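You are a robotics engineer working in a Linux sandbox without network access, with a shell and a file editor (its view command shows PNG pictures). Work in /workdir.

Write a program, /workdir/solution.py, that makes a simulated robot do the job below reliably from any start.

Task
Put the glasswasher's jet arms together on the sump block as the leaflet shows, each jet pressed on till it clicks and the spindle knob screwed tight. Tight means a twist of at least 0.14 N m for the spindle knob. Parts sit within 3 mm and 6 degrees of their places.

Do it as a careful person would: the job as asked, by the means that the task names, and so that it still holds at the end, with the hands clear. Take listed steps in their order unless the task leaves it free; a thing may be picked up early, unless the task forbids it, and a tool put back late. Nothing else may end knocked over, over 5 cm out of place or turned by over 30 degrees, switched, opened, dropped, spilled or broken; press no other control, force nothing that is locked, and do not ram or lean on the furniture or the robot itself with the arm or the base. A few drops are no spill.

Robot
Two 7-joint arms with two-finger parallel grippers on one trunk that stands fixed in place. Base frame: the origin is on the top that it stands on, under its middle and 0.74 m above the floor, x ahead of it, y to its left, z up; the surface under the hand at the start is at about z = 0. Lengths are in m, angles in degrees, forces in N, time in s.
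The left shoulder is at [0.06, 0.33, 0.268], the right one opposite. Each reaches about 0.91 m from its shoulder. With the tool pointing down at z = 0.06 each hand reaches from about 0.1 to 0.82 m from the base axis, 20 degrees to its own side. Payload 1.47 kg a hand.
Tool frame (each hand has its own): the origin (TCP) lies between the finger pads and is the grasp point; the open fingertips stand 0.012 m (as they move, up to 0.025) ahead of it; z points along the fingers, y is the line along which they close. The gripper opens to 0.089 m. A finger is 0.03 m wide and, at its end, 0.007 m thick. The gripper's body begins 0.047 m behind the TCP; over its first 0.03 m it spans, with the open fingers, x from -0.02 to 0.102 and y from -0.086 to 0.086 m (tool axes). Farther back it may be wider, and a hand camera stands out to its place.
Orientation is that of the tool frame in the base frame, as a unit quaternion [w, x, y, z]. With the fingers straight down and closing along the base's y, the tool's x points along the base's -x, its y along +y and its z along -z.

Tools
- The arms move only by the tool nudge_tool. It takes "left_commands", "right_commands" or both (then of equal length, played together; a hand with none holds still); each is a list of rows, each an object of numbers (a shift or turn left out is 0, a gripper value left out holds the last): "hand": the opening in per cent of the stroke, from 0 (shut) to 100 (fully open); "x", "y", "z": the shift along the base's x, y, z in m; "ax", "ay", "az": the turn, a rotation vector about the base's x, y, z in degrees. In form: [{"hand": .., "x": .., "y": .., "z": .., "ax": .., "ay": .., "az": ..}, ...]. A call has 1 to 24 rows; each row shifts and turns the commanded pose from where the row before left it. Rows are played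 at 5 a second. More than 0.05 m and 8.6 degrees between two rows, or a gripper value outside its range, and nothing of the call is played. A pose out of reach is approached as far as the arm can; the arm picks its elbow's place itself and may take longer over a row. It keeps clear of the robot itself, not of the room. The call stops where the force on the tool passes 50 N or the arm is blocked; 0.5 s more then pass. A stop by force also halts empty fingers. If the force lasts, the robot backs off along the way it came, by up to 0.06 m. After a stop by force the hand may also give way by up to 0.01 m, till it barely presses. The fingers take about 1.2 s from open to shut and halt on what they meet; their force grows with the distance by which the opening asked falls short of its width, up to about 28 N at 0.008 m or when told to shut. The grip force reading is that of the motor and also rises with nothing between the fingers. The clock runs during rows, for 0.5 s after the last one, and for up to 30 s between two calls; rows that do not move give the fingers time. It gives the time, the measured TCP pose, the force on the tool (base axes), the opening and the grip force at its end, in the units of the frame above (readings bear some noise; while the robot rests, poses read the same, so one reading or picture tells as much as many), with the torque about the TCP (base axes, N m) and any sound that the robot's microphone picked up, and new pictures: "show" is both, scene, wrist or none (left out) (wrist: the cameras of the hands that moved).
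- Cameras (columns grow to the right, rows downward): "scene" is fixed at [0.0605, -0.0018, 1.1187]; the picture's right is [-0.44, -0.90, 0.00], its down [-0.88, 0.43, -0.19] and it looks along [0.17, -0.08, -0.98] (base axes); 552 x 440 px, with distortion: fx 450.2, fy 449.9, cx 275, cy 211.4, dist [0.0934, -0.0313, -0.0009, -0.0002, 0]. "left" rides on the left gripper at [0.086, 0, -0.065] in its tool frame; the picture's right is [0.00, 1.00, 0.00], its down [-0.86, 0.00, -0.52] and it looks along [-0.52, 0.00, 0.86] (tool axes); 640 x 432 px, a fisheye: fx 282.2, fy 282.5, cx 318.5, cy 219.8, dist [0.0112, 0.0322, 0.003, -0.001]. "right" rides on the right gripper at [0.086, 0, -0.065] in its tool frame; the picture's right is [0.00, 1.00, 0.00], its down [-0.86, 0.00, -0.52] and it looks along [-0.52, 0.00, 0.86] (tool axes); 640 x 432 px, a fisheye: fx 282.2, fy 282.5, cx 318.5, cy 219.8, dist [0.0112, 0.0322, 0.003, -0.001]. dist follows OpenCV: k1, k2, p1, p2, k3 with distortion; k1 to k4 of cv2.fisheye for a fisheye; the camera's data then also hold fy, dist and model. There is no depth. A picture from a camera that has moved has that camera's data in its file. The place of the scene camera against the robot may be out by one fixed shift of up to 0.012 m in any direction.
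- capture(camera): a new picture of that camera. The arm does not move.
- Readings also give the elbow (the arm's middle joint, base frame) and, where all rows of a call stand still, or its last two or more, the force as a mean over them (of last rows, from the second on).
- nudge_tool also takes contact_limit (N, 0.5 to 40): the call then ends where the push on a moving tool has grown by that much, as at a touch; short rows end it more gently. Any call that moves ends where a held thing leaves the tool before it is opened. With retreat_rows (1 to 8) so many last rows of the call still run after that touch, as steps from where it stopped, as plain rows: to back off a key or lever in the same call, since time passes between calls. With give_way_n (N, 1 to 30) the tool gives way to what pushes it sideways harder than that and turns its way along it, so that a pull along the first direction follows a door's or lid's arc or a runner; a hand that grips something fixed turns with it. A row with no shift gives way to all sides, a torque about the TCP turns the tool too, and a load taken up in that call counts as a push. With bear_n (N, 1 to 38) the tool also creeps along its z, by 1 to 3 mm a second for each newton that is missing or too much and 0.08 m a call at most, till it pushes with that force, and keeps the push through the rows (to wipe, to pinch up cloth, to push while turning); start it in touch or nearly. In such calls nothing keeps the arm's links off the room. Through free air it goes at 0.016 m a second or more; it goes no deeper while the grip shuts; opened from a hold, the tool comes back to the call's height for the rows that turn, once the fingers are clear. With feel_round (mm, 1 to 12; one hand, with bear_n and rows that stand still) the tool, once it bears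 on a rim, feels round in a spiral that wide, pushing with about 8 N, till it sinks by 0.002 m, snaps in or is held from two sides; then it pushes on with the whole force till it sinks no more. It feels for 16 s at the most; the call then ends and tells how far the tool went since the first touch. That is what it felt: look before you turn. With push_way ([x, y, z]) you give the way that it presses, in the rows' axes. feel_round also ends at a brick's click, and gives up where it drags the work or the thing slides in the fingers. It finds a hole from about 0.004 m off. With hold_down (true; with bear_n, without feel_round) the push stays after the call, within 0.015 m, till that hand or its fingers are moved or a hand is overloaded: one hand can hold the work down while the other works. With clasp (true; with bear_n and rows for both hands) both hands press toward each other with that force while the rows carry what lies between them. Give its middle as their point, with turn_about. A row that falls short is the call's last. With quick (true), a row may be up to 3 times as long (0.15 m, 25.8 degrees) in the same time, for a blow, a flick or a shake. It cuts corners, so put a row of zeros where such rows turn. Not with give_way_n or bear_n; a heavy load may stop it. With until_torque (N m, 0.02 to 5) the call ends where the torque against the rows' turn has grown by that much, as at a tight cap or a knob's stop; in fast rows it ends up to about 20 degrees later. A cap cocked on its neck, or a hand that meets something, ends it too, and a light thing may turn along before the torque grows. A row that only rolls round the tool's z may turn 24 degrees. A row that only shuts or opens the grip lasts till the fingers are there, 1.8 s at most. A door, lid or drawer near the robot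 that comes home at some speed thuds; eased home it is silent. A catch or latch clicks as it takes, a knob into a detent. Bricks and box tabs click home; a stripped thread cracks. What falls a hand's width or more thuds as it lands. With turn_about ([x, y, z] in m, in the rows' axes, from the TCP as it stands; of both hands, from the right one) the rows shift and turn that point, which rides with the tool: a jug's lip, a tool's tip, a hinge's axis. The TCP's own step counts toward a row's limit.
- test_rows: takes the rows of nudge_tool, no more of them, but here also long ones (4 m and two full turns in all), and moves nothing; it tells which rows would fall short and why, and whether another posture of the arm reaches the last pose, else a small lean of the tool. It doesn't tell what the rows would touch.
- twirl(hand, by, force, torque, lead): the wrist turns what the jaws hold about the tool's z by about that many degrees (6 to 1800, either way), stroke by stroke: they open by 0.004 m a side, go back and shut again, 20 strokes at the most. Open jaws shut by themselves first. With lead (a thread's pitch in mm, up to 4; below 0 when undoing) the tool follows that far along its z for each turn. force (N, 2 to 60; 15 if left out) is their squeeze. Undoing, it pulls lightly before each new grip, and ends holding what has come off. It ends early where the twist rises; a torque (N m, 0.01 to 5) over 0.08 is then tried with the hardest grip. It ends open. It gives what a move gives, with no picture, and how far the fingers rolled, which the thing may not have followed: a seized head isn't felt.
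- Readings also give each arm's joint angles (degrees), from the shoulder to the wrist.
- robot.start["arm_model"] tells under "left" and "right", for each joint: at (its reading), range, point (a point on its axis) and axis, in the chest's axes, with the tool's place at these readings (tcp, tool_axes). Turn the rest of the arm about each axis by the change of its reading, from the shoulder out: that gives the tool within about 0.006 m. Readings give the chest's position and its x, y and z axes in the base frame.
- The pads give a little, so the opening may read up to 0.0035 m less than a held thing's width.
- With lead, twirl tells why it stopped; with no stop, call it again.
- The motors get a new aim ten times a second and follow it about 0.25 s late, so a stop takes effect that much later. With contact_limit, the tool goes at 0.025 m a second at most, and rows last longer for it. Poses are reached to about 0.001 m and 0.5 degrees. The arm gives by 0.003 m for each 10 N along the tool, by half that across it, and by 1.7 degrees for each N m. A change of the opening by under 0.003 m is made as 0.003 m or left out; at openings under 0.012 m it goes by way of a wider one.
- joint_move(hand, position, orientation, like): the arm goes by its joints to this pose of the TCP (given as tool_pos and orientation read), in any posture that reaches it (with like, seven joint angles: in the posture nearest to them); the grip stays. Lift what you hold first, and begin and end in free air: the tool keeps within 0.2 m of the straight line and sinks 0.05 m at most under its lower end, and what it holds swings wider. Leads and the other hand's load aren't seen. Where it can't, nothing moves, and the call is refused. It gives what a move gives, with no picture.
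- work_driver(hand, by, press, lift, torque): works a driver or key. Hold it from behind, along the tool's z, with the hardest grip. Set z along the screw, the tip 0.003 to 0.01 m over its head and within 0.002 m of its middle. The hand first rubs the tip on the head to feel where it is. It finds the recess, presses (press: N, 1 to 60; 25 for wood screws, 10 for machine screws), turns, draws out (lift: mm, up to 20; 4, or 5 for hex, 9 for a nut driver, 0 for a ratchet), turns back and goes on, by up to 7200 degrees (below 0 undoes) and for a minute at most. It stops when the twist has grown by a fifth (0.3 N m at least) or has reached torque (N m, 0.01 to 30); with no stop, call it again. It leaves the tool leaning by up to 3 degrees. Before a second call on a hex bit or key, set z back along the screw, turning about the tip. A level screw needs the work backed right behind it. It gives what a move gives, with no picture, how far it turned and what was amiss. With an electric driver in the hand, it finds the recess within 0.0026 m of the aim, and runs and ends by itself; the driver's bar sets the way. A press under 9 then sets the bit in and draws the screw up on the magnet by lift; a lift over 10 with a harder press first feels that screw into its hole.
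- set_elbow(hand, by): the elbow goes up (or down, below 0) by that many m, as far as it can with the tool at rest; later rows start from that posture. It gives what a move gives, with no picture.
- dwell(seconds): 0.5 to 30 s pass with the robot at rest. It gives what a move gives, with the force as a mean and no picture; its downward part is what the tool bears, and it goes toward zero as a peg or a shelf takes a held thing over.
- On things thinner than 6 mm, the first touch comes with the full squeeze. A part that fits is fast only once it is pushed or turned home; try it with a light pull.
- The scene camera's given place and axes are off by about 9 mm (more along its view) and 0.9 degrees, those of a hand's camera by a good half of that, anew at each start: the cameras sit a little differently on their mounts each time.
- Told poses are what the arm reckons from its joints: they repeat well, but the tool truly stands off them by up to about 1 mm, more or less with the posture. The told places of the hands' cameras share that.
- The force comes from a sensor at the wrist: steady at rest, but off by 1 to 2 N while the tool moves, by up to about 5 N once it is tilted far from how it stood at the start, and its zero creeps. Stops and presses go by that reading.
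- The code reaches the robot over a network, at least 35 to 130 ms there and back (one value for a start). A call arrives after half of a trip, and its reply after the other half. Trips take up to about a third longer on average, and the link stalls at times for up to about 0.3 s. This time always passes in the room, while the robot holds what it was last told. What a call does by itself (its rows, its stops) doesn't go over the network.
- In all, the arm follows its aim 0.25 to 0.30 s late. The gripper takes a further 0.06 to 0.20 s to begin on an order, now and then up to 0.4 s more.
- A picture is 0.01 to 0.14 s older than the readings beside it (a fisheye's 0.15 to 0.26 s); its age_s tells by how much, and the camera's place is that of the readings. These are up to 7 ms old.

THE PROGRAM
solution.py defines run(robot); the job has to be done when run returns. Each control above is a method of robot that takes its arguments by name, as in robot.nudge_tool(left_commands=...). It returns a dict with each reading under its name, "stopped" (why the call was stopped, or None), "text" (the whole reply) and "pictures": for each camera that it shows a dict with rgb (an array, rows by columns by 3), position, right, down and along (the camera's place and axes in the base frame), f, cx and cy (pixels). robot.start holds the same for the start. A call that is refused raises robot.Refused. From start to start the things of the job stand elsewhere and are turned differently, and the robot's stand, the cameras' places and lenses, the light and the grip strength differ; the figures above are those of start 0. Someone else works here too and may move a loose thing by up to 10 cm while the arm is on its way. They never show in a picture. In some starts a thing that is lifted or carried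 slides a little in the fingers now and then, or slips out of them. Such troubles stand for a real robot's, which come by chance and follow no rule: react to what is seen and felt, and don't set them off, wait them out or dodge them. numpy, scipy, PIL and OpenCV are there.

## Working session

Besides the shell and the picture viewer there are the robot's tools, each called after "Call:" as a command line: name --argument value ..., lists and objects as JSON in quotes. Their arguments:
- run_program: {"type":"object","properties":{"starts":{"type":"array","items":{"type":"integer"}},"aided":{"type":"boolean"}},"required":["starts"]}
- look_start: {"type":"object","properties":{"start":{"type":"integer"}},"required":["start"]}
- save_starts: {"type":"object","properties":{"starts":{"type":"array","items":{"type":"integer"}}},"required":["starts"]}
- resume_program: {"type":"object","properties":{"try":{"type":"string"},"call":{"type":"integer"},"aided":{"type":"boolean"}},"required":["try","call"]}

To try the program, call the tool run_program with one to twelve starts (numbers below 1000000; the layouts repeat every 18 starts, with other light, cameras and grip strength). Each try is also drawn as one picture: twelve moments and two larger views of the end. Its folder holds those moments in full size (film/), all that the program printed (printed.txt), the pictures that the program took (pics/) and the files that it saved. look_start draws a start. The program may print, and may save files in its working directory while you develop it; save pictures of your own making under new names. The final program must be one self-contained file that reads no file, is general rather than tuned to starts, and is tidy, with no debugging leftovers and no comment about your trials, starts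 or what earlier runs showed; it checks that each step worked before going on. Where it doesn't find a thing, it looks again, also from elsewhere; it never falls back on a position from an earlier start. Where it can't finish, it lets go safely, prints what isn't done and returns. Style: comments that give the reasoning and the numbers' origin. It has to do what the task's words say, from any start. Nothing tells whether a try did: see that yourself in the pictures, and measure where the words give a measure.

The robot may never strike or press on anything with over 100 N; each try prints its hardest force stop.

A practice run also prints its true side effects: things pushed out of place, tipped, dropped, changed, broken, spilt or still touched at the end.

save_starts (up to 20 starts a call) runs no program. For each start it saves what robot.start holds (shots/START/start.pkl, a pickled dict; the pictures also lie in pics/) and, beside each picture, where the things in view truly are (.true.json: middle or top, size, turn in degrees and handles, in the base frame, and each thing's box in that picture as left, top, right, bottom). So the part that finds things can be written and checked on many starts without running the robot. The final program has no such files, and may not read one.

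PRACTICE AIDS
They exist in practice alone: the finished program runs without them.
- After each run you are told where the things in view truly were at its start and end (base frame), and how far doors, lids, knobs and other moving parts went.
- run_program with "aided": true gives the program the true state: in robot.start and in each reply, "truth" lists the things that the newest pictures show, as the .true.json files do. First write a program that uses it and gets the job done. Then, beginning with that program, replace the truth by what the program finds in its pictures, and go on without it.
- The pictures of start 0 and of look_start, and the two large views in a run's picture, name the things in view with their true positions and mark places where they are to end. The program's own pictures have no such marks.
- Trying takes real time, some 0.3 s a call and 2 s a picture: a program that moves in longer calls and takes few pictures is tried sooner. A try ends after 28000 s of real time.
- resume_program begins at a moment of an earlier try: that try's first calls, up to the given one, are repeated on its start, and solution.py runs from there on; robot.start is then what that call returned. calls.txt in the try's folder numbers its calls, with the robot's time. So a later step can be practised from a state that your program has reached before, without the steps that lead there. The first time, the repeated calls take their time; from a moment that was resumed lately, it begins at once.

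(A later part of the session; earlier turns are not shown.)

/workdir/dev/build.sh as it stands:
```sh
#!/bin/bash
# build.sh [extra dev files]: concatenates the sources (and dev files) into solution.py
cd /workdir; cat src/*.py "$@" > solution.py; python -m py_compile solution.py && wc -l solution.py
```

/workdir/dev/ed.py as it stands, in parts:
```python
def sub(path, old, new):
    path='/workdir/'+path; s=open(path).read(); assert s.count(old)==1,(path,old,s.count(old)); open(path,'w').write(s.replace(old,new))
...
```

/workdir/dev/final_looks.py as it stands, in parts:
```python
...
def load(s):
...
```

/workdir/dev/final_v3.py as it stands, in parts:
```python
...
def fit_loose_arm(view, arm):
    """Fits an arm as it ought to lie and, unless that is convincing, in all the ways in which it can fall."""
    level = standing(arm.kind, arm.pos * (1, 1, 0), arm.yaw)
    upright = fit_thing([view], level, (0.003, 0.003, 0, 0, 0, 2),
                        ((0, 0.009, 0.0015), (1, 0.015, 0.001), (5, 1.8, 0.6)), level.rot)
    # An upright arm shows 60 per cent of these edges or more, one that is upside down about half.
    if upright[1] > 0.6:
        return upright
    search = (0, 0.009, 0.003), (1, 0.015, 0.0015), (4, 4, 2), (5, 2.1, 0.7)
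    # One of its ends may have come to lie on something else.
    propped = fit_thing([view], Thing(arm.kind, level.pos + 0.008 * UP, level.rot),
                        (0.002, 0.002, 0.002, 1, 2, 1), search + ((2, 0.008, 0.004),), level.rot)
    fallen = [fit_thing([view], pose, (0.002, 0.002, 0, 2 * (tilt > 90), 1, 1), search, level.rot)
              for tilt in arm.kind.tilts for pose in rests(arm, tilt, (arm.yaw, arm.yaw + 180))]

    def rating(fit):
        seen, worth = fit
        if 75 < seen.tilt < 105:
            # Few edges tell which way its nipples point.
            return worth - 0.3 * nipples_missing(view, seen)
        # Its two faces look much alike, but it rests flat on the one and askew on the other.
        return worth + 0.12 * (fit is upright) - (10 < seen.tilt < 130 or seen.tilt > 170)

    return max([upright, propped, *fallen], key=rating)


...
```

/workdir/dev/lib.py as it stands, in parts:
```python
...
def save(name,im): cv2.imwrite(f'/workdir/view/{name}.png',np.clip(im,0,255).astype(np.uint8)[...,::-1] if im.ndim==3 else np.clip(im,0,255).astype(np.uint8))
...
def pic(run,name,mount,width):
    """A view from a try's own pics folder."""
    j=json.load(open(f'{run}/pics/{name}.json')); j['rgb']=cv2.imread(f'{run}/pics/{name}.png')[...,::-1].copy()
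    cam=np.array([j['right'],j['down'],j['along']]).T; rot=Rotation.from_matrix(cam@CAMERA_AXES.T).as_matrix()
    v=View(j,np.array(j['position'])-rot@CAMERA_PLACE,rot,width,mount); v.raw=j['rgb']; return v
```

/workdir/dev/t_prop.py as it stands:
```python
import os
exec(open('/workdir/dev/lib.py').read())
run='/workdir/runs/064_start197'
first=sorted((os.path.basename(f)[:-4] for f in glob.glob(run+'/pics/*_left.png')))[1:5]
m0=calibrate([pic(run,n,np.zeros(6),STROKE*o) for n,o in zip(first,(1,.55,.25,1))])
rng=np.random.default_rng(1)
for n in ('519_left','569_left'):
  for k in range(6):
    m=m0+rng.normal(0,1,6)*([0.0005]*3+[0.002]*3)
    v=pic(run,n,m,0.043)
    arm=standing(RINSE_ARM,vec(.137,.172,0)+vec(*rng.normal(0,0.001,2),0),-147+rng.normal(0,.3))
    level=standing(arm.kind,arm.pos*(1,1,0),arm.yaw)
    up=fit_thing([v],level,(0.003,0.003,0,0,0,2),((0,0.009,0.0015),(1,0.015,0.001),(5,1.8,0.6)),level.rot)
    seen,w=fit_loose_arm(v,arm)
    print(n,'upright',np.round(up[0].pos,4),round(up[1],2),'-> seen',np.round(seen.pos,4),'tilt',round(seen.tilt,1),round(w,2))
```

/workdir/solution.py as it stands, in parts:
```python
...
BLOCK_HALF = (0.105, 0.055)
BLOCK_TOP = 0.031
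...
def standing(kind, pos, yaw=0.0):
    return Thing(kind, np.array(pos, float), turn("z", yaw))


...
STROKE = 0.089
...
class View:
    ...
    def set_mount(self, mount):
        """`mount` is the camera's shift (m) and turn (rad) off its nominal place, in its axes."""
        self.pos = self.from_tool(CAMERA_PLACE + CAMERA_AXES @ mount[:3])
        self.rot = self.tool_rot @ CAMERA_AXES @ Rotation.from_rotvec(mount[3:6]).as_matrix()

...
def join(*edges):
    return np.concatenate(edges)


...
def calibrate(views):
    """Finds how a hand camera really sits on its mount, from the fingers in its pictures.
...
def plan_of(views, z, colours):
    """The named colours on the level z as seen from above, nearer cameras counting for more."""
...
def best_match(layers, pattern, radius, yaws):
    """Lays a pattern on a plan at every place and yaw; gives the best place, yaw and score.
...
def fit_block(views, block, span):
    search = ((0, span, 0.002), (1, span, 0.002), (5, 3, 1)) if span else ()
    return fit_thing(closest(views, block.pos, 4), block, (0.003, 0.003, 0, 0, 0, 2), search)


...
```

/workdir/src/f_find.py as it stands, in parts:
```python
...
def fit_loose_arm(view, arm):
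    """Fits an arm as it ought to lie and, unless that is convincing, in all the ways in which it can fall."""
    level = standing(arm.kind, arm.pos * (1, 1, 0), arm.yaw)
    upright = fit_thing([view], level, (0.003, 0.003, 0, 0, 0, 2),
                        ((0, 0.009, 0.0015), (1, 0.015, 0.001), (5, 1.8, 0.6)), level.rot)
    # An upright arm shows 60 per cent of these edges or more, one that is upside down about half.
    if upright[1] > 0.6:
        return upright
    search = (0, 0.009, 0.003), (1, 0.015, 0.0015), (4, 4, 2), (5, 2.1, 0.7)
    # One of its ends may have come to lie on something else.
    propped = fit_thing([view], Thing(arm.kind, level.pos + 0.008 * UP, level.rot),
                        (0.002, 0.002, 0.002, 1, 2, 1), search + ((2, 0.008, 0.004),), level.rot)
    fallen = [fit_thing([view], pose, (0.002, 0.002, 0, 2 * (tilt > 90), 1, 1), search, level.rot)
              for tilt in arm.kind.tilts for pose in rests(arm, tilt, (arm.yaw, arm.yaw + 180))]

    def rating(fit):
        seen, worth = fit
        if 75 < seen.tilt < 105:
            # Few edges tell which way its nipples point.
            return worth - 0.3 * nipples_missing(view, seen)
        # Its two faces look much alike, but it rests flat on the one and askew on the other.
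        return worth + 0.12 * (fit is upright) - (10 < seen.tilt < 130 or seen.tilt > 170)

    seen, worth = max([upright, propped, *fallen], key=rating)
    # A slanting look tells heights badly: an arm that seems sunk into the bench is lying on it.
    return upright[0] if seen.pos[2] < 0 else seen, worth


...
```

Call:
run_program --starts '[215,216,217,218,219,220,221,222,223]'

```text
start 215: the program ran to its end; ended at 1009 s after 733 calls; force stops 0; side effects: none; picture: runs/069_start215/film.png
truly, at the start (base frame, m): filter middle [0.19, -0.256, 0.025], turned 136.0 degrees; overflow pipe middle [0.32, -0.619, 0.026], turned 30.0 degrees; slip ring middle [0.533, 0.153, 0.005], turned -112.0 degrees; slip ring middle [0.37, -0.104, 0.005], turned -153.0 degrees; wash arm middle [0.413, 0.251, 0.014], turned 85.0 degrees; spacer middle [0.173, -0.422, 0.011], turned -118.0 degrees; rinse arm middle [0.137, 0.172, 0.011], turned -147.0 degrees; blue jet middle [0.475, 0.011, 0.009], turned -105.0 degrees; blue jet middle [0.24, -0.111, 0.009], turned 89.0 degrees; blue jet middle [0.433, 0.068, 0.009], turned 33.0 degrees; blue jet middle [0.319, -0.083, 0.009], turned -75.0 degrees; blue jet middle [0.214, -0.175, 0.009], turned -145.0 degrees; blue jet middle [0.071, -0.128, 0.009], turned 72.0 degrees; red jet middle [0.374, -0.525, 0.009], turned 162.0 degrees; red jet middle [0.268, -0.58, 0.009], turned -109.0 degrees; spindle knob middle [0.433, -0.395, 0.008], turned 61.0 degrees
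truly, at the end (base frame, m): filter middle [0.325, -0.335, 0.033], turned 66.0 degrees; overflow pipe middle [0.326, -0.2, 0.034], turned 17.0 degrees; slip ring middle [0.324, -0.268, 0.136], turned -102.0 degrees; wash arm middle [0.325, -0.268, 0.089], turned 90.0 degrees; spacer middle [0.325, -0.268, 0.106], turned -74.0 degrees; rinse arm middle [0.325, -0.268, 0.128], turned 0.0 degrees; blue jet middle [0.325, -0.352, 0.104], turned 124.0 degrees; blue jet middle [0.325, -0.22, 0.104], turned 139.0 degrees; blue jet middle [0.324, -0.184, 0.104], turned 74.0 degrees; blue jet middle [0.325, -0.316, 0.104], turned -73.0 degrees; blue jet middle [0.326, -0.388, 0.104], turned 72.0 degrees; blue jet middle [0.324, -0.148, 0.104], turned 83.0 degrees; red jet middle [0.425, -0.269, 0.14], turned -169.0 degrees; red jet middle [0.225, -0.267, 0.14], turned -60.0 degrees; spindle knob middle [0.325, -0.267, 0.149], turned 81.0 degrees
The jet arms are put together.

start 216: the program ran to its end; ended at 940 s after 697 calls; force stops 0; side effects: none; picture: runs/069_start216/film.png
truly, at the start (base frame, m): filter middle [0.221, -0.498, 0.025], turned -133.0 degrees; overflow pipe middle [0.207, -0.087, 0.026], turned 68.0 degrees; slip ring middle [0.463, 0.136, 0.005], turned -168.0 degrees; slip ring middle [0.152, -0.084, 0.005], turned -115.0 degrees; wash arm middle [0.399, 0.279, 0.014], turned -90.0 degrees; spacer middle [0.434, -0.355, 0.011], turned 149.0 degrees; rinse arm middle [0.302, 0.332, 0.011], turned -96.0 degrees; blue jet middle [0.442, -0.17, 0.009], turned 25.0 degrees; blue jet middle [0.378, 0.032, 0.009], turned 113.0 degrees; blue jet middle [0.294, 0.139, 0.009], turned 133.0 degrees; blue jet middle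 [0.229, 0.207, 0.009], turned 94.0 degrees; blue jet middle [0.064, -0.085, 0.009], turned -17.0 degrees; blue jet middle [0.587, 0.217, 0.009], turned 114.0 degrees; red jet middle [0.419, -0.102, 0.009], turned 79.0 degrees; red jet middle [0.224, -0.387, 0.009], turned -75.0 degrees; spindle knob middle [0.154, -0.204, 0.008], turned 27.0 degrees
truly, at the end (base frame, m): filter middle [0.325, -0.235, 0.033], turned -22.0 degrees; overflow pipe middle [0.326, -0.1, 0.034], turned 78.0 degrees; slip ring middle [0.325, -0.168, 0.136], turned -151.0 degrees; wash arm middle [0.326, -0.168, 0.089], turned -90.0 degrees; spacer middle [0.325, -0.168, 0.106], turned -151.0 degrees; rinse arm middle [0.325, -0.168, 0.128], turned 179.0 degrees; blue jet middle [0.325, -0.12, 0.104], turned 95.0 degrees; blue jet middle [0.326, -0.216, 0.104], turned 154.0 degrees; blue jet middle [0.326, -0.252, 0.104], turned 163.0 degrees; blue jet middle [0.325, -0.048, 0.104], turned 118.0 degrees; blue jet middle [0.326, -0.288, 0.104], turned 122.0 degrees; blue jet middle [0.325, -0.084, 0.104], turned 33.0 degrees; red jet middle [0.425, -0.169, 0.14], turned -13.0 degrees; red jet middle [0.225, -0.167, 0.14], turned -21.0 degrees; spindle knob middle [0.325, -0.167, 0.149], turned -93.0 degrees
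The jet arms are put together.

start 217: the program ran to its end; ended at 1276 s after 916 calls; force stops 0; side effects: none; picture: runs/069_start217/film.png
truly, at the start (base frame, m): filter middle [0.405, -0.444, 0.025], turned 139.0 degrees; overflow pipe middle [0.293, -0.37, 0.026], turned -96.0 degrees; slip ring middle [0.364, -0.02, 0.005], turned -92.0 degrees; slip ring middle [0.424, 0.053, 0.005], turned 126.0 degrees; wash arm middle [0.459, 0.344, 0.014], turned -94.0 degrees; spacer middle [0.242, -0.317, 0.011], turned -22.0 degrees; rinse arm middle [0.33, 0.27, 0.011], turned -101.0 degrees; blue jet middle [0.176, 0.026, 0.009], turned -111.0 degrees; blue jet middle [0.424, -0.06, 0.009], turned 112.0 degrees; blue jet middle [0.217, -0.22, 0.009], turned -116.0 degrees; blue jet middle [0.209, 0.176, 0.009], turned -24.0 degrees; blue jet middle [0.135, 0.277, 0.009], turned -73.0 degrees; blue jet middle [0.083, -0.139, 0.009], turned -125.0 degrees; red jet middle [0.418, -0.158, 0.009], turned -58.0 degrees; red jet middle [0.128, -0.18, 0.009], turned 155.0 degrees; spindle knob middle [0.174, -0.44, 0.008], turned -131.0 degrees
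truly, at the end (base frame, m): filter middle [0.325, -0.235, 0.033], turned -141.0 degrees; overflow pipe middle [0.326, -0.1, 0.034], turned -146.0 degrees; slip ring middle [0.325, -0.167, 0.136], turned 87.0 degrees; wash arm middle [0.325, -0.168, 0.089], turned 90.0 degrees; spacer middle [0.325, -0.168, 0.106], turned -61.0 degrees; rinse arm middle [0.325, -0.167, 0.128], turned -1.0 degrees; blue jet middle [0.325, -0.12, 0.104], turned -95.0 degrees; blue jet middle [0.325, -0.216, 0.104], turned 155.0 degrees; blue jet middle [0.325, -0.084, 0.104], turned 76.0 degrees; blue jet middle [0.325, -0.252, 0.104], turned -4.0 degrees; blue jet middle [0.325, -0.048, 0.104], turned 21.0 degrees; blue jet middle [0.325, -0.288, 0.104], turned 115.0 degrees; red jet middle [0.425, -0.168, 0.14], turned -80.0 degrees; red jet middle [0.225, -0.166, 0.14], turned 1.0 degrees; spindle knob middle [0.325, -0.167, 0.149], turned -55.0 degrees
Trouble: the wash arm is no longer between the fingers.
Trouble: the fingers did not close on the blue jet as they should.
The jet arms are put together.

start 218: the program ran to its end; ended at 986 s after 743 calls; force stops 0; side effects: none; picture: runs/069_start218/film.png
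truly, at the start (base frame, m): filter middle [0.215, -0.342, 0.025], turned 130.0 degrees; overflow pipe middle [0.419, -0.435, 0.026], turned 52.0 degrees; slip ring middle [0.161, 0.205, 0.005], turned 75.0 degrees; slip ring middle [0.098, -0.064, 0.005], turned -2.0 degrees; wash arm middle [0.56, 0.297, 0.014], turned 64.0 degrees; spacer middle [0.368, -0.372, 0.011], turned -35.0 degrees; rinse arm middle [0.368, 0.315, 0.011], turned 65.0 degrees; blue jet middle [0.296, -0.017, 0.009], turned -155.0 degrees; blue jet middle [0.187, -0.155, 0.009], turned 30.0 degrees; blue jet middle [0.365, 0.062, 0.009], turned -13.0 degrees; blue jet middle [0.219, -0.016, 0.009], turned -44.0 degrees; blue jet middle [0.327, 0.164, 0.009], turned 95.0 degrees; blue jet middle [0.441, -0.204, 0.009], turned -33.0 degrees; red jet middle [0.221, -0.409, 0.009], turned 154.0 degrees; red jet middle [0.192, -0.108, 0.009], turned -36.0 degrees; spindle knob middle [0.328, -0.424, 0.008], turned -15.0 degrees
truly, at the end (base frame, m): filter middle [0.325, -0.235, 0.033], turned 94.0 degrees; overflow pipe middle [0.325, -0.1, 0.034], turned 13.0 degrees; slip ring middle [0.325, -0.168, 0.136], turned 74.0 degrees; wash arm middle [0.325, -0.168, 0.089], turned -91.0 degrees; spacer middle [0.325, -0.167, 0.106], turned -5.0 degrees; rinse arm middle [0.325, -0.168, 0.128], turned 0.0 degrees; blue jet middle [0.323, -0.288, 0.104], turned 165.0 degrees; blue jet middle [0.326, -0.048, 0.104], turned -112.0 degrees; blue jet middle [0.324, -0.216, 0.104], turned 29.0 degrees; blue jet middle [0.324, -0.252, 0.104], turned -15.0 degrees; blue jet middle [0.325, -0.084, 0.104], turned 57.0 degrees; blue jet middle [0.325, -0.12, 0.104], turned 35.0 degrees; red jet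 middle [0.225, -0.167, 0.14], turned -173.0 degrees; red jet middle [0.425, -0.168, 0.14], turned -115.0 degrees; spindle knob middle [0.325, -0.168, 0.149], turned 35.0 degrees
Trouble: the filter is not where it was.
The jet arms are put together.

start 219: the program ran to its end; ended at 882 s after 439 calls; force stops 0; side effects: none; picture: runs/069_start219/film.png
truly, at the start (base frame, m): filter middle [0.273, -0.347, 0.025], turned 36.0 degrees; overflow pipe middle [0.426, -0.184, 0.026], turned 178.0 degrees; slip ring middle [0.289, 0.123, 0.005], turned 45.0 degrees; slip ring middle [0.259, 0.248, 0.005], turned -16.0 degrees; wash arm middle [0.47, 0.264, 0.014], turned -115.0 degrees; spacer middle [0.396, -0.359, 0.011], turned 140.0 degrees; rinse arm middle [0.351, 0.246, 0.011], turned -91.0 degrees; blue jet middle [0.378, 0.048, 0.009], turned -155.0 degrees; blue jet middle [0.128, -0.006, 0.009], turned -165.0 degrees; blue jet middle [0.165, -0.138, 0.009], turned -117.0 degrees; blue jet middle [0.218, -0.249, 0.009], turned -29.0 degrees; blue jet middle [0.106, 0.14, 0.009], turned 26.0 degrees; blue jet middle [0.219, -0.009, 0.009], turned 75.0 degrees; red jet middle [0.122, -0.064, 0.009], turned -109.0 degrees; red jet middle [0.343, -0.415, 0.009], turned 112.0 degrees; spindle knob middle [0.291, -0.532, 0.008], turned -66.0 degrees
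truly, at the end (base frame, m): filter middle [0.481, -0.6, 0.025], turned 168.0 degrees; overflow pipe middle [0.325, -0.235, 0.034], turned -142.0 degrees; slip ring middle [0.289, 0.123, 0.005], turned 45.0 degrees; slip ring middle [0.259, 0.248, 0.005], turned -16.0 degrees; wash arm middle [0.47, 0.264, 0.014], turned -115.0 degrees; spacer middle [0.396, -0.359, 0.011], turned 140.0 degrees; rinse arm middle [0.351, 0.246, 0.011], turned -91.0 degrees; blue jet middle [0.378, 0.048, 0.009], turned -155.0 degrees; blue jet middle [0.128, -0.006, 0.009], turned -165.0 degrees; blue jet middle [0.165, -0.138, 0.009], turned -117.0 degrees; blue jet middle [0.218, -0.249, 0.009], turned -29.0 degrees; blue jet middle [0.106, 0.14, 0.009], turned 26.0 degrees; blue jet middle [0.219, -0.009, 0.009], turned 75.0 degrees; red jet middle [0.122, -0.064, 0.009], turned -109.0 degrees; red jet middle [0.343, -0.415, 0.009], turned 112.0 degrees; spindle knob middle [0.291, -0.532, 0.008], turned -66.0 degrees
Trouble: the filter does not go in.
Trouble: the filter does not go in.
Trouble: the filter does not go in.
Trouble: the filter is no longer between the fingers.
Trouble: the filter does not go in.
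Trouble: the filter does not go in.
Not done: fit the filter, fit the slip ring, fit the wash arm, fit the blue jet, fit the blue jet, fit the blue jet, fit the blue jet, fit the blue jet, fit the blue jet, fit the spacer, fit the rinse arm, fit the red jet, fit the red jet, fit the slip ring, fit the spindle knob, square the wash arm, square the rinse arm.

start 220: the program ran to its end; ended at 976 s after 709 calls; force stops 0; side effects: none; picture: runs/069_start220/film.png
truly, at the start (base frame, m): filter middle [0.439, -0.162, 0.025], turned -172.0 degrees; overflow pipe middle [0.3, -0.074, 0.026], turned 4.0 degrees; slip ring middle [0.33, -0.004, 0.005], turned -155.0 degrees; slip ring middle [0.213, 0.005, 0.005], turned -6.0 degrees; wash arm middle [0.439, 0.212, 0.014], turned -90.0 degrees; spacer middle [0.223, -0.407, 0.011], turned 171.0 degrees; rinse arm middle [0.258, 0.288, 0.011], turned 72.0 degrees; blue jet middle [0.379, 0.029, 0.009], turned 64.0 degrees; blue jet middle [0.362, -0.054, 0.009], turned 14.0 degrees; blue jet middle [0.129, -0.116, 0.009], turned -35.0 degrees; blue jet middle [0.35, 0.149, 0.009], turned -4.0 degrees; blue jet middle [0.412, -0.083, 0.009], turned -15.0 degrees; blue jet middle [0.207, -0.248, 0.009], turned -121.0 degrees; red jet middle [0.206, -0.475, 0.009], turned 67.0 degrees; red jet middle [0.361, -0.521, 0.009], turned 160.0 degrees; spindle knob middle [0.162, -0.26, 0.008], turned -105.0 degrees
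truly, at the end (base frame, m): filter middle [0.326, -0.286, 0.033], turned -141.0 degrees; overflow pipe middle [0.324, -0.15, 0.034], turned -115.0 degrees; slip ring middle [0.324, -0.218, 0.136], turned -68.0 degrees; wash arm middle [0.325, -0.218, 0.089], turned -90.0 degrees; spacer middle [0.325, -0.217, 0.106], turned -107.0 degrees; rinse arm middle [0.325, -0.218, 0.128], turned -1.0 degrees; blue jet middle [0.325, -0.266, 0.104], turned 108.0 degrees; blue jet middle [0.325, -0.302, 0.104], turned 84.0 degrees; blue jet middle [0.325, -0.338, 0.104], turned 164.0 degrees; blue jet middle [0.326, -0.134, 0.104], turned -64.0 degrees; blue jet middle [0.325, -0.17, 0.104], turned 44.0 degrees; blue jet middle [0.326, -0.098, 0.104], turned 99.0 degrees; red jet middle [0.225, -0.217, 0.14], turned 103.0 degrees; red jet middle [0.425, -0.219, 0.14], turned -172.0 degrees; spindle knob middle [0.325, -0.218, 0.149], turned -121.0 degrees
Trouble: the filter is not where it was.
The jet arms are put together.

start 221: the program ran to its end; ended at 1131 s after 790 calls; force stops 0; side effects: none; picture: runs/069_start221/film.png
truly, at the start (base frame, m): filter middle [0.175, -0.205, 0.025], turned -1.0 degrees; overflow pipe middle [0.339, -0.383, 0.026], turned -179.0 degrees; slip ring middle [0.297, 0.041, 0.005], turned -166.0 degrees; slip ring middle [0.108, 0.117, 0.005], turned -111.0 degrees; wash arm middle [0.399, 0.268, 0.014], turned -91.0 degrees; spacer middle [0.426, -0.265, 0.011], turned -7.0 degrees; rinse arm middle [0.307, 0.306, 0.011], turned -73.0 degrees; blue jet middle [0.147, -0.026, 0.009], turned 56.0 degrees; blue jet middle [0.49, 0.27, 0.009], turned -147.0 degrees; blue jet middle [0.234, -0.146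, 0.009], turned 88.0 degrees; blue jet middle [0.423, -0.098, 0.009], turned 2.0 degrees; blue jet middle [0.2, -0.087, 0.009], turned -116.0 degrees; blue jet middle [0.359, 0.073, 0.009], turned 170.0 degrees; red jet middle [0.49, -0.454, 0.009], turned -46.0 degrees; red jet middle [0.121, -0.165, 0.009], turned -107.0 degrees; spindle knob middle [0.194, -0.404, 0.008], turned -95.0 degrees
truly, at the end (base frame, m): filter middle [0.325, -0.236, 0.033], turned -141.0 degrees; overflow pipe middle [0.324, -0.101, 0.034], turned 138.0 degrees; slip ring middle [0.324, -0.168, 0.136], turned -151.0 degrees; wash arm middle [0.325, -0.168, 0.089], turned 90.0 degrees; spacer middle [0.325, -0.168, 0.106], turned 20.0 degrees; rinse arm middle [0.324, -0.168, 0.128], turned 0.0 degrees; blue jet middle [0.324, -0.12, 0.104], turned 77.0 degrees; blue jet middle [0.324, -0.084, 0.104], turned 136.0 degrees; blue jet middle [0.324, -0.048, 0.104], turned 180.0 degrees; blue jet middle [0.325, -0.216, 0.104], turned 64.0 degrees; blue jet middle [0.325, -0.288, 0.104], turned -86.0 degrees; blue jet middle [0.325, -0.252, 0.104], turned -150.0 degrees; red jet middle [0.424, -0.168, 0.14], turned -24.0 degrees; red jet middle [0.224, -0.169, 0.14], turned 87.0 degrees; spindle knob middle [0.324, -0.168, 0.149], turned -31.0 degrees
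Trouble: the wash arm is no longer between the fingers.
The jet arms are put together.

start 222: the program ran to its end; ended at 922 s after 697 calls; force stops 0; side effects: none; picture: runs/069_start222/film.png
truly, at the start (base frame, m): filter middle [0.53, -0.538, 0.025], turned -137.0 degrees; overflow pipe middle [0.217, -0.581, 0.026], turned -107.0 degrees; slip ring middle [0.277, 0.034, 0.005], turned 43.0 degrees; slip ring middle [0.212, 0.154, 0.005], turned 19.0 degrees; wash arm middle [0.42, 0.312, 0.014], turned 79.0 degrees; spacer middle [0.303, -0.378, 0.011], turned 36.0 degrees; rinse arm middle [0.336, 0.248, 0.011], turned -91.0 degrees; blue jet middle [0.443, -0.188, 0.009], turned -161.0 degrees; blue jet middle [0.45, 0.056, 0.009], turned -10.0 degrees; blue jet middle [0.229, -0.027, 0.009], turned -7.0 degrees; blue jet middle [0.174, -0.07, 0.009], turned -142.0 degrees; blue jet middle [0.442, -0.059, 0.009], turned 135.0 degrees; blue jet middle [0.159, 0.065, 0.009], turned 164.0 degrees; red jet middle [0.431, -0.348, 0.009], turned -77.0 degrees; red jet middle [0.125, -0.266, 0.009], turned -145.0 degrees; spindle knob middle [0.522, -0.438, 0.008], turned 125.0 degrees
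truly, at the end (base frame, m): filter middle [0.326, -0.286, 0.033], turned -58.0 degrees; overflow pipe middle [0.326, -0.15, 0.034], turned -107.0 degrees; slip ring middle [0.325, -0.217, 0.136], turned -37.0 degrees; wash arm middle [0.325, -0.218, 0.089], turned -90.0 degrees; spacer middle [0.325, -0.217, 0.106], turned 168.0 degrees; rinse arm middle [0.325, -0.218, 0.128], turned -1.0 degrees; blue jet middle [0.326, -0.302, 0.104], turned -89.0 degrees; blue jet middle [0.324, -0.098, 0.104], turned -63.0 degrees; blue jet middle [0.325, -0.17, 0.104], turned 22.0 degrees; blue jet middle [0.326, -0.338, 0.104], turned -119.0 degrees; blue jet middle [0.325, -0.266, 0.104], turned -172.0 degrees; blue jet middle [0.325, -0.134, 0.104], turned 174.0 degrees; red jet middle [0.425, -0.219, 0.14], turned -77.0 degrees; red jet middle [0.225, -0.217, 0.14], turned 68.0 degrees; spindle knob middle [0.325, -0.218, 0.149], turned 156.0 degrees
The jet arms are put together.

start 223: the program ran to its end; ended at 1111 s after 831 calls; force stops 0; side effects: none; picture: runs/069_start223/film.png
truly, at the start (base frame, m): filter middle [0.352, -0.478, 0.025], turned -101.0 degrees; overflow pipe middle [0.18, -0.236, 0.026], turned -118.0 degrees; slip ring middle [0.495, 0.308, 0.005], turned 54.0 degrees; slip ring middle [0.122, -0.137, 0.005], turned -172.0 degrees; wash arm middle [0.409, 0.28, 0.014], turned -82.0 degrees; spacer middle [0.379, -0.353, 0.011], turned 44.0 degrees; rinse arm middle [0.314, 0.28, 0.011], turned -83.0 degrees; blue jet middle [0.11, 0.125, 0.009], turned 131.0 degrees; blue jet middle [0.172, 0.121, 0.009], turned 129.0 degrees; blue jet middle [0.214, -0.023, 0.009], turned 75.0 degrees; blue jet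 middle [0.089, -0.046, 0.009], turned -125.0 degrees; blue jet middle [0.265, -0.014, 0.009], turned 66.0 degrees; blue jet middle [0.38, 0.072, 0.009], turned 155.0 degrees; red jet middle [0.188, -0.088, 0.009], turned 41.0 degrees; red jet middle [0.422, -0.209, 0.009], turned -31.0 degrees; spindle knob middle [0.444, -0.281, 0.008], turned 3.0 degrees
truly, at the end (base frame, m): filter middle [0.325, -0.236, 0.033], turned -11.0 degrees; overflow pipe middle [0.324, -0.101, 0.034], turned -78.0 degrees; slip ring middle [0.324, -0.168, 0.136], turned 172.0 degrees; wash arm middle [0.325, -0.169, 0.089], turned -90.0 degrees; spacer middle [0.324, -0.168, 0.106], turned 74.0 degrees; rinse arm middle [0.324, -0.168, 0.128], turned 0.0 degrees; blue jet middle [0.325, -0.049, 0.104], turned 152.0 degrees; blue jet middle [0.325, -0.253, 0.104], turned 141.0 degrees; blue jet middle [0.325, -0.121, 0.104], turned 106.0 degrees; blue jet middle [0.325, -0.085, 0.104], turned 164.0 degrees; blue jet middle [0.325, -0.217, 0.104], turned -23.0 degrees; blue jet middle [0.325, -0.289, 0.104], turned 140.0 degrees; red jet middle [0.424, -0.168, 0.14], turned -29.0 degrees; red jet middle [0.224, -0.168, 0.14], turned 30.0 degrees; spindle knob middle [0.324, -0.169, 0.149], turned 57.0 degrees
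Trouble: the blue jet has tipped in the fingers.
Trouble: the red jet is no longer between the fingers.
The jet arms are put together.
```

```bash
cd /workdir; cat dev/ed.py; python - <<'E'
exec(open('/workdir/dev/ed.py').read())
sub('src/f_find.py','''    return max([upright, propped, *fallen], key=rating)
''','''    seen, worth = max([upright, propped, *fallen], key=rating)
    # A slanting look tells heights badly: an arm that seems sunk into the bench is lying on it.
    return upright[0] if seen.pos[2] < 0 else seen, worth
''')
E
dev/build.sh; diff dev/final_v3.py solution.py; python dev/t_prop.py | tail -1; python - <<'E'
from PIL import Image, ImageDraw
import glob,os
f=sorted(glob.glob('/workdir/runs/069_start219/pics/*.png'))[3:15]
W=Image.new('RGB',(480*4,324*3))
for i,x in enumerate(f):
    im=Image.open(x).convert('RGB').resize((480,324)); ImageDraw.Draw(im).text((5,5),os.path.basename(x),fill=(255,255,0)); W.paste(im,((i%4)*480,(i//4)*324))
W.save('/workdir/dev/s219.png')
E
```

```text
def sub(path, old, new):
    path='/workdir/'+path; s=open(path).read(); assert s.count(old)==1,(path,old,s.count(old)); open(path,'w').write(s.replace(old,new))
def between(path,a,b,new):
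    path='/workdir/'+path; s=open(path).read(); i=s.index(a); j=s.index(b,i); open(path,'w').write(s[:i]+new+s[j:])
A,B,C,D,E,F,G,H,I,J=['src/'+n+'.py' for n in 'a_geometry b_kit c_gripper d_view e_shapes f_find g_hand h_room i_scene j_job'.split()]
2304 solution.py
935c935,937
<     return max([upright, propped, *fallen], key=rating)
---
>     seen, worth = max([upright, propped, *fallen], key=rating)
>     # A slanting look tells heights badly: an arm that seems sunk into the bench is lying on it.
>     return upright[0] if seen.pos[2] < 0 else seen, worth
569_left upright [0.14   0.1727 0.    ] 0.56 -> seen [0.14   0.1727 0.    ] tilt 0.0 0.85
```

View /workdir/dev/s219.png

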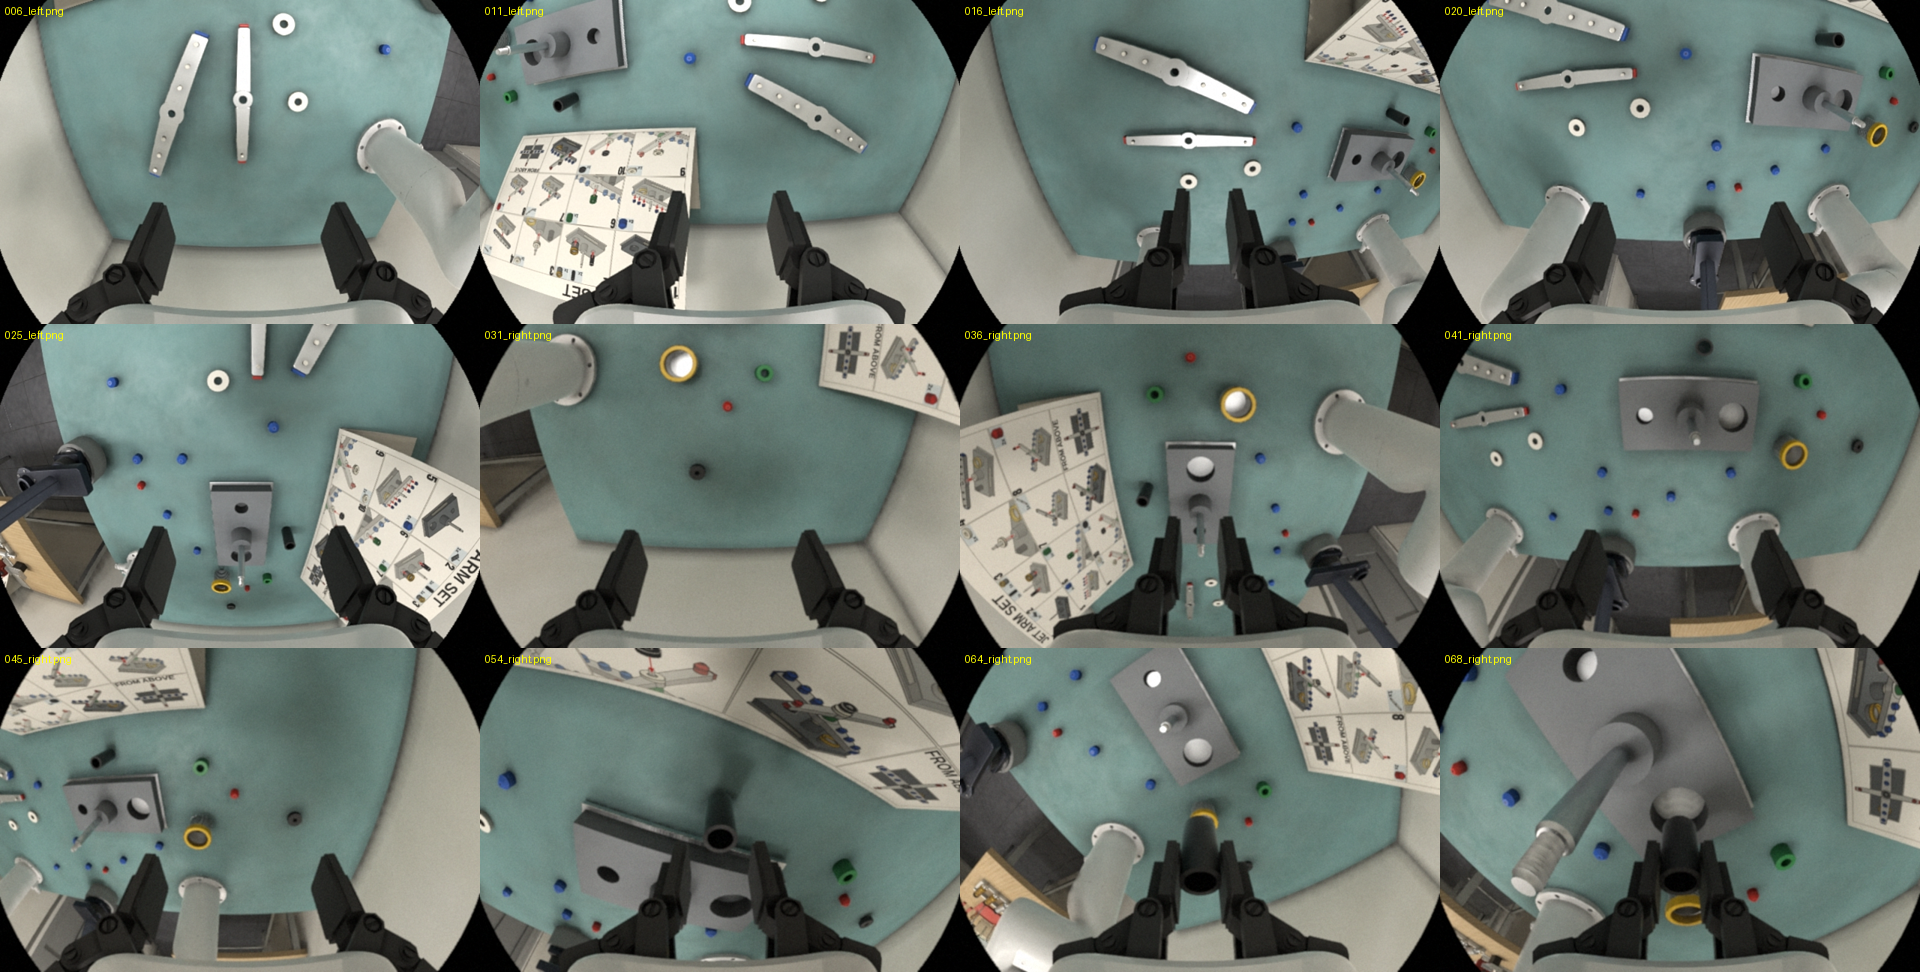

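```bash
cd /workdir; sed -n '/^def fit_edges/,/^def calibrate/p;/^def edge_contrast/,/^def best_guess/p' solution.py | grep -v '^$' | head -75; cat > dev/t_ends.py <<'E'
import os
exec(open('/workdir/dev/lib.py').read())
def first_survey(run):
    f=f'/workdir/dev/fs_{os.path.basename(run)}.pkl'
    names=sorted((os.path.basename(x)[:-4] for x in glob.glob(run+'/pics/*.png') if 'scene' not in x and not os.path.basename(x).startswith('000')),key=lambda n:int(n.split('_')[0]))
    names=[n for n in names if int(n.split('_')[0])<=50]
    mounts=pickle.load(open(f,'rb')) if os.path.exists(f) else {}
    out=[]
    for h in ('left','right'):
        vs=[pic(run,n,np.zeros(6),STROKE*o) for n,o in zip([n for n in names if n.endswith(h)],(1,.55,.25,1,1))]
        if h not in mounts: mounts[h]=calibrate(vs)
        for v in vs: v.set_mount(mounts[h])
        out+=vs
    pickle.dump(mounts,open(f,'wb'))
    return out
def both(views):
    def pattern(x, y):
        out = np.maximum(np.abs(x) - BLOCK_HALF[0], np.abs(y) - BLOCK_HALF[1])
        return [(0, (out < 0) & (out > -0.02), 0.5), (1, (out > 0.004) & (out < 0.025), 0.5)]
    pos, yaw, score = best_match(plan_of(views, BLOCK_TOP, ("grey", "bench")), pattern, 0.16, range(0, 180, 3))
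    return pos,yaw,[fit_block(views, standing("block", pos, yaw + h), 0.006) for h in (0, 180)]
if __name__=='__main__':
    for run in sys.argv[1:]:
        vs=first_survey(run); pos,yaw,fits=both(vs)
        print(run[-3:],np.round(pos[:2],3),yaw,' | '.join('%s %.1f w%.2f'%(np.round(b.pos[:2],4),b.yaw,w) for b,w in fits),flush=True)
E
R=$(ls -d runs/069_start* runs/064_start* runs/062_start*); (python dev/t_ends.py $(echo "$R" | sed -n '1~2p') > dev/te_a.txt 2>&1 & python dev/t_ends.py $(echo "$R" | sed -n '2~2p') > dev/te_b.txt 2>&1; wait); sort dev/te_a.txt dev/te_b.txt
```

```text
def edge_contrast(view, edges):
    """Relative change of colour over 2 px across each edge; edges may have leading axes."""
    pixels, normals = across(view, edges)
    a, b = view.sample(pixels + normals), view.sample(pixels - normals)
    return np.linalg.norm(a - b, axis=-1) / (np.linalg.norm(a + b, axis=-1) / 2 + 20)
def nearest_edges(view, edges, reach):
    """Looks up to `reach` px across each model edge for the picture's edge, to a fraction of a px.
    Gives the pixels, the normals and which of them showed an edge at all.
    """
    pixels, normals = across(view, edges)
    steps = np.arange(-reach - 0.75, reach + 0.8, 0.25)
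    colours = view.sample(pixels[:, None] + steps[:, None] * normals[:, None], how=cv2.INTER_CUBIC)
    slope = np.linalg.norm(colours[:, 4:] - colours[:, :-4], axis=-1)
    left, middle, right = slope[:, :-2], slope[:, 1:-1], slope[:, 2:]
    steps = steps[3:-3]
    peaks = middle * ((middle >= left) & (middle > right)) / (1 + (steps / reach) ** 2)
    pick = np.arange(len(edges)), peaks.argmax(1)
    bend = np.minimum(left[pick] - 2 * middle[pick] + right[pick], -1e-6)
    offset = steps[pick[1]] + 0.25 * np.clip((left[pick] - right[pick]) / (2 * bend), -1, 1)
    # Grain alone makes slopes of up to about 3 grey levels a pixel.
    return pixels + offset[:, None] * normals, normals, peaks[pick] > 3.5
def best_guess(views, model, guesses):
def fit_edges(views, model, start, spread, reaches=(3.0, 1.5, 1.0), occluded=True):
    """Adjusts the parameters of `model(view, parameters)` till its edges lie on the pictures'.
    `spread` tells how far each parameter may be expected to lie from `start`. Gives the
    parameters, how many edges were found within 0.7 px, and how many were in sight.
    """
    start, spread = np.array(start, float), np.array(spread, float)
    values = start.copy()
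    for reach in reaches:
        matches, shown_count = [], 0
        for view in views:
            edges = model(view, values)
            shown = view.sees(edges[:, 0]) if occluded else np.ones(len(edges), bool)
            pixels, normals, found = nearest_edges(view, edges, reach)
            keep = shown & found
            matches.append((view, keep, pixels[keep], normals[keep]))
            shown_count += shown.sum()
        if sum(keep.sum() for _, keep, _, _ in matches) < 2 * len(values) + 4:
            return values, 0, shown_count
        def misses(trial):
            points = [model(view, trial)[keep, 0] for view, keep, _, _ in matches]
            return np.concatenate([((view.project(at) - pixels) * normals).sum(1) for at, (
                view, _, pixels, normals) in zip(points, matches)])
        def cost(steps):
            # A good edge is found to about 0.2 px, which sets the weight of the expectation.
            return np.r_[misses(start + steps * spread), 0.2 * steps / np.hypot(1, steps / 3) ** 0.5]
        steps = least_squares(cost, (values - start) / spread, loss="cauchy", f_scale=0.25 * reach,
                              max_nfev=12).x
        values = start + steps * spread
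    return values, (np.abs(misses(values)) < 0.7).sum(), shown_count
def calibrate(views):
187 [ 0.33  -0.168] 90 [ 0.3295 -0.1671] 89.9 w0.34 | [ 0.3294 -0.1671] -90.0 w0.38
188 [ 0.33  -0.165] 90 [ 0.3262 -0.1668] 90.0 w0.50 | [ 0.3262 -0.1668] -90.0 w0.55
189 [ 0.33  -0.168] 90 [ 0.3273 -0.1676] -269.8 w0.47 | [ 0.3272 -0.1676] -89.9 w0.55
190 [ 0.228 -0.168] 90 [ 0.2254 -0.1686] -269.7 w0.46 | [ 0.2255 -0.1686] -89.7 w0.53
191 [ 0.327 -0.168] 90 [ 0.3258 -0.1676] -269.8 w0.52 | [ 0.3257 -0.1676] -89.8 w0.59
192 [ 0.327 -0.168] 90 [ 0.3247 -0.1673] 89.6 w0.41 | [ 0.3247 -0.1673] -90.3 w0.44
193 [ 0.279 -0.318] 90 [ 0.2761 -0.3171] 89.9 w0.63 | [ 0.2761 -0.3171] -90.1 w0.71
194 [ 0.327 -0.168] 90 [ 0.3259 -0.1676] -269.9 w0.55 | [ 0.3257 -0.1675] -89.9 w0.61
195 [ 0.279 -0.168] 90 [ 0.2769 -0.1679] -270.0 w0.49 | [ 0.277  -0.1679] -90.0 w0.57
196 [ 0.33  -0.168] 90 [ 0.3282 -0.1681] -269.8 w0.35 | [ 0.327  -0.1682] -89.9 w0.49
197 [ 0.33 -0.27] 90 [ 0.3292 -0.2679] 89.9 w0.34 | [ 0.329  -0.2676] -89.9 w0.42
198 [ 0.33  -0.168] 90 [ 0.3277 -0.1668] -269.6 w0.37 | [ 0.327  -0.1669] -89.9 w0.50
199 [ 0.33  -0.168] 90 [ 0.3278 -0.1678] 89.7 w0.43 | [ 0.3271 -0.1679] -89.9 w0.51
200 [ 0.327 -0.168] 90 [ 0.326  -0.1682] 89.3 w0.42 | [ 0.3261 -0.1681] -90.2 w0.46
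201 [ 0.327 -0.168] 90 [ 0.3256 -0.1681] 90.0 w0.53 | [ 0.3256 -0.1682] -90.0 w0.63
202 [ 0.33  -0.219] 90 [ 0.3271 -0.2164] -269.9 w0.50 | [ 0.3271 -0.2163] -89.9 w0.57
203 [ 0.33  -0.168] 90 [ 0.328  -0.1672] -269.6 w0.41 | [ 0.3265 -0.1668] -90.1 w0.59
204 [ 0.327 -0.219] 90 [ 0.3269 -0.2177] 89.9 w0.56 | [ 0.3269 -0.2178] -90.0 w0.65
215 [ 0.327 -0.27 ] 90 [ 0.3258 -0.2685] 89.9 w0.59 | [ 0.3257 -0.2685] -90.1 w0.69
216 [ 0.33  -0.168] 90 [ 0.3283 -0.1686] -269.9 w0.43 | [ 0.3258 -0.1685] -90.0 w0.57
217 [ 0.327 -0.168] 90 [ 0.3252 -0.1678] 89.7 w0.55 | [ 0.3251 -0.1678] -90.1 w0.65
218 [ 0.327 -0.168] 90 [ 0.3255 -0.168 ] 89.8 w0.55 | [ 0.3255 -0.1681] -89.8 w0.65
219 [ 0.33  -0.168] 90 [ 0.3277 -0.1678] 89.8 w0.34 | [ 0.3272 -0.1676] -90.7 w0.43
220 [ 0.33  -0.219] 90 [ 0.3273 -0.2179] -269.8 w0.46 | [ 0.3273 -0.2179] -89.8 w0.54
221 [ 0.327 -0.168] 90 [ 0.3255 -0.1684] -269.4 w0.52 | [ 0.3254 -0.1686] -89.8 w0.61
222 [ 0.33  -0.219] 90 [ 0.3283 -0.2178] -269.2 w0.39 | [ 0.3285 -0.2177] -89.9 w0.43
223 [ 0.33  -0.168] 90 [ 0.3281 -0.1684] -269.5 w0.36 | [ 0.327  -0.1683] -90.0 w0.48
```

```bash
cd /workdir; ls; ls src dev | head -100; wc -l solution.py; cat dev/t_ends.py
```

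```text
__pycache__
dev
pics
runs
shots
solution.py
src
src_bak10
src_bak11
src_bak12
src_bak2
src_bak3
src_bak4
src_bak5
src_bak6
src_bak7
src_bak8
src_bak9
start0
view
dev:
_blob.py
_stop.py
arms.py
ba.pkl
ba.py
base.py
blob.py
block_track.py
bt200.txt
bt201.txt
build.sh
cam.py
case.sh
dr.sh
drops.py
e1.py
e2.py
e3.py
e4.py
ed.py
end.py
ends062.png
final_looks.py
final_looks2.py
final_v1.py
final_v2.py
final_v3.py
final_v4.py
fing.py
fl_187.pkl
fl_188.pkl
fl_189.pkl
fl_190.pkl
fl_191.pkl
fl_192.pkl
fl_193.pkl
fl_194.pkl
fl_195.pkl
fl_196.pkl
fl_197.pkl
fl_198.pkl
fl_199.pkl
fl_200.pkl
fl_201.pkl
fl_202.pkl
fl_203.pkl
fl_204.pkl
fl_a.txt
fl_b.txt
fs_062_start187.pkl
fs_062_start188.pkl
fs_062_start189.pkl
fs_062_start190.pkl
fs_062_start191.pkl
fs_062_start192.pkl
fs_062_start193.pkl
fs_062_start194.pkl
fs_062_start195.pkl
fs_062_start196.pkl
fs_064_start197.pkl
fs_064_start198.pkl
fs_064_start199.pkl
fs_064_start200.pkl
fs_064_start201.pkl
fs_064_start202.pkl
fs_064_start203.pkl
fs_064_start204.pkl
fs_069_start215.pkl
fs_069_start216.pkl
fs_069_start217.pkl
fs_069_start218.pkl
fs_069_start219.pkl
fs_069_start220.pkl
fs_069_start221.pkl
fs_069_start222.pkl
fs_069_start223.pkl
hovers.py
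kin.py
lg.sh
lib.py
loads.py
met.py
met2.py
met3.py
mounts.pkl
peek.py
peek_text.py
peek_truth.py
presses.py
replay.py
s189.png
s196.png
s197.png
s219.png
seg.sh
slides.py
st.py
t.py
t_again.py
2304 solution.py
import os
exec(open('/workdir/dev/lib.py').read())
def first_survey(run):
    f=f'/workdir/dev/fs_{os.path.basename(run)}.pkl'
    names=sorted((os.path.basename(x)[:-4] for x in glob.glob(run+'/pics/*.png') if 'scene' not in x and not os.path.basename(x).startswith('000')),key=lambda n:int(n.split('_')[0]))
    names=[n for n in names if int(n.split('_')[0])<=50]
    mounts=pickle.load(open(f,'rb')) if os.path.exists(f) else {}
    out=[]
    for h in ('left','right'):
        vs=[pic(run,n,np.zeros(6),STROKE*o) for n,o in zip([n for n in names if n.endswith(h)],(1,.55,.25,1,1))]
        if h not in mounts: mounts[h]=calibrate(vs)
        for v in vs: v.set_mount(mounts[h])
        out+=vs
    pickle.dump(mounts,open(f,'wb'))
    return out
def both(views):
    def pattern(x, y):
        out = np.maximum(np.abs(x) - BLOCK_HALF[0], np.abs(y) - BLOCK_HALF[1])
        return [(0, (out < 0) & (out > -0.02), 0.5), (1, (out > 0.004) & (out < 0.025), 0.5)]
    pos, yaw, score = best_match(plan_of(views, BLOCK_TOP, ("grey", "bench")), pattern, 0.16, range(0, 180, 3))
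    return pos,yaw,[fit_block(views, standing("block", pos, yaw + h), 0.006) for h in (0, 180)]
if __name__=='__main__':
    for run in sys.argv[1:]:
        vs=first_survey(run); pos,yaw,fits=both(vs)
        print(run[-3:],np.round(pos[:2],3),yaw,' | '.join('%s %.1f w%.2f'%(np.round(b.pos[:2],4),b.yaw,w) for b,w in fits),flush=True)
```

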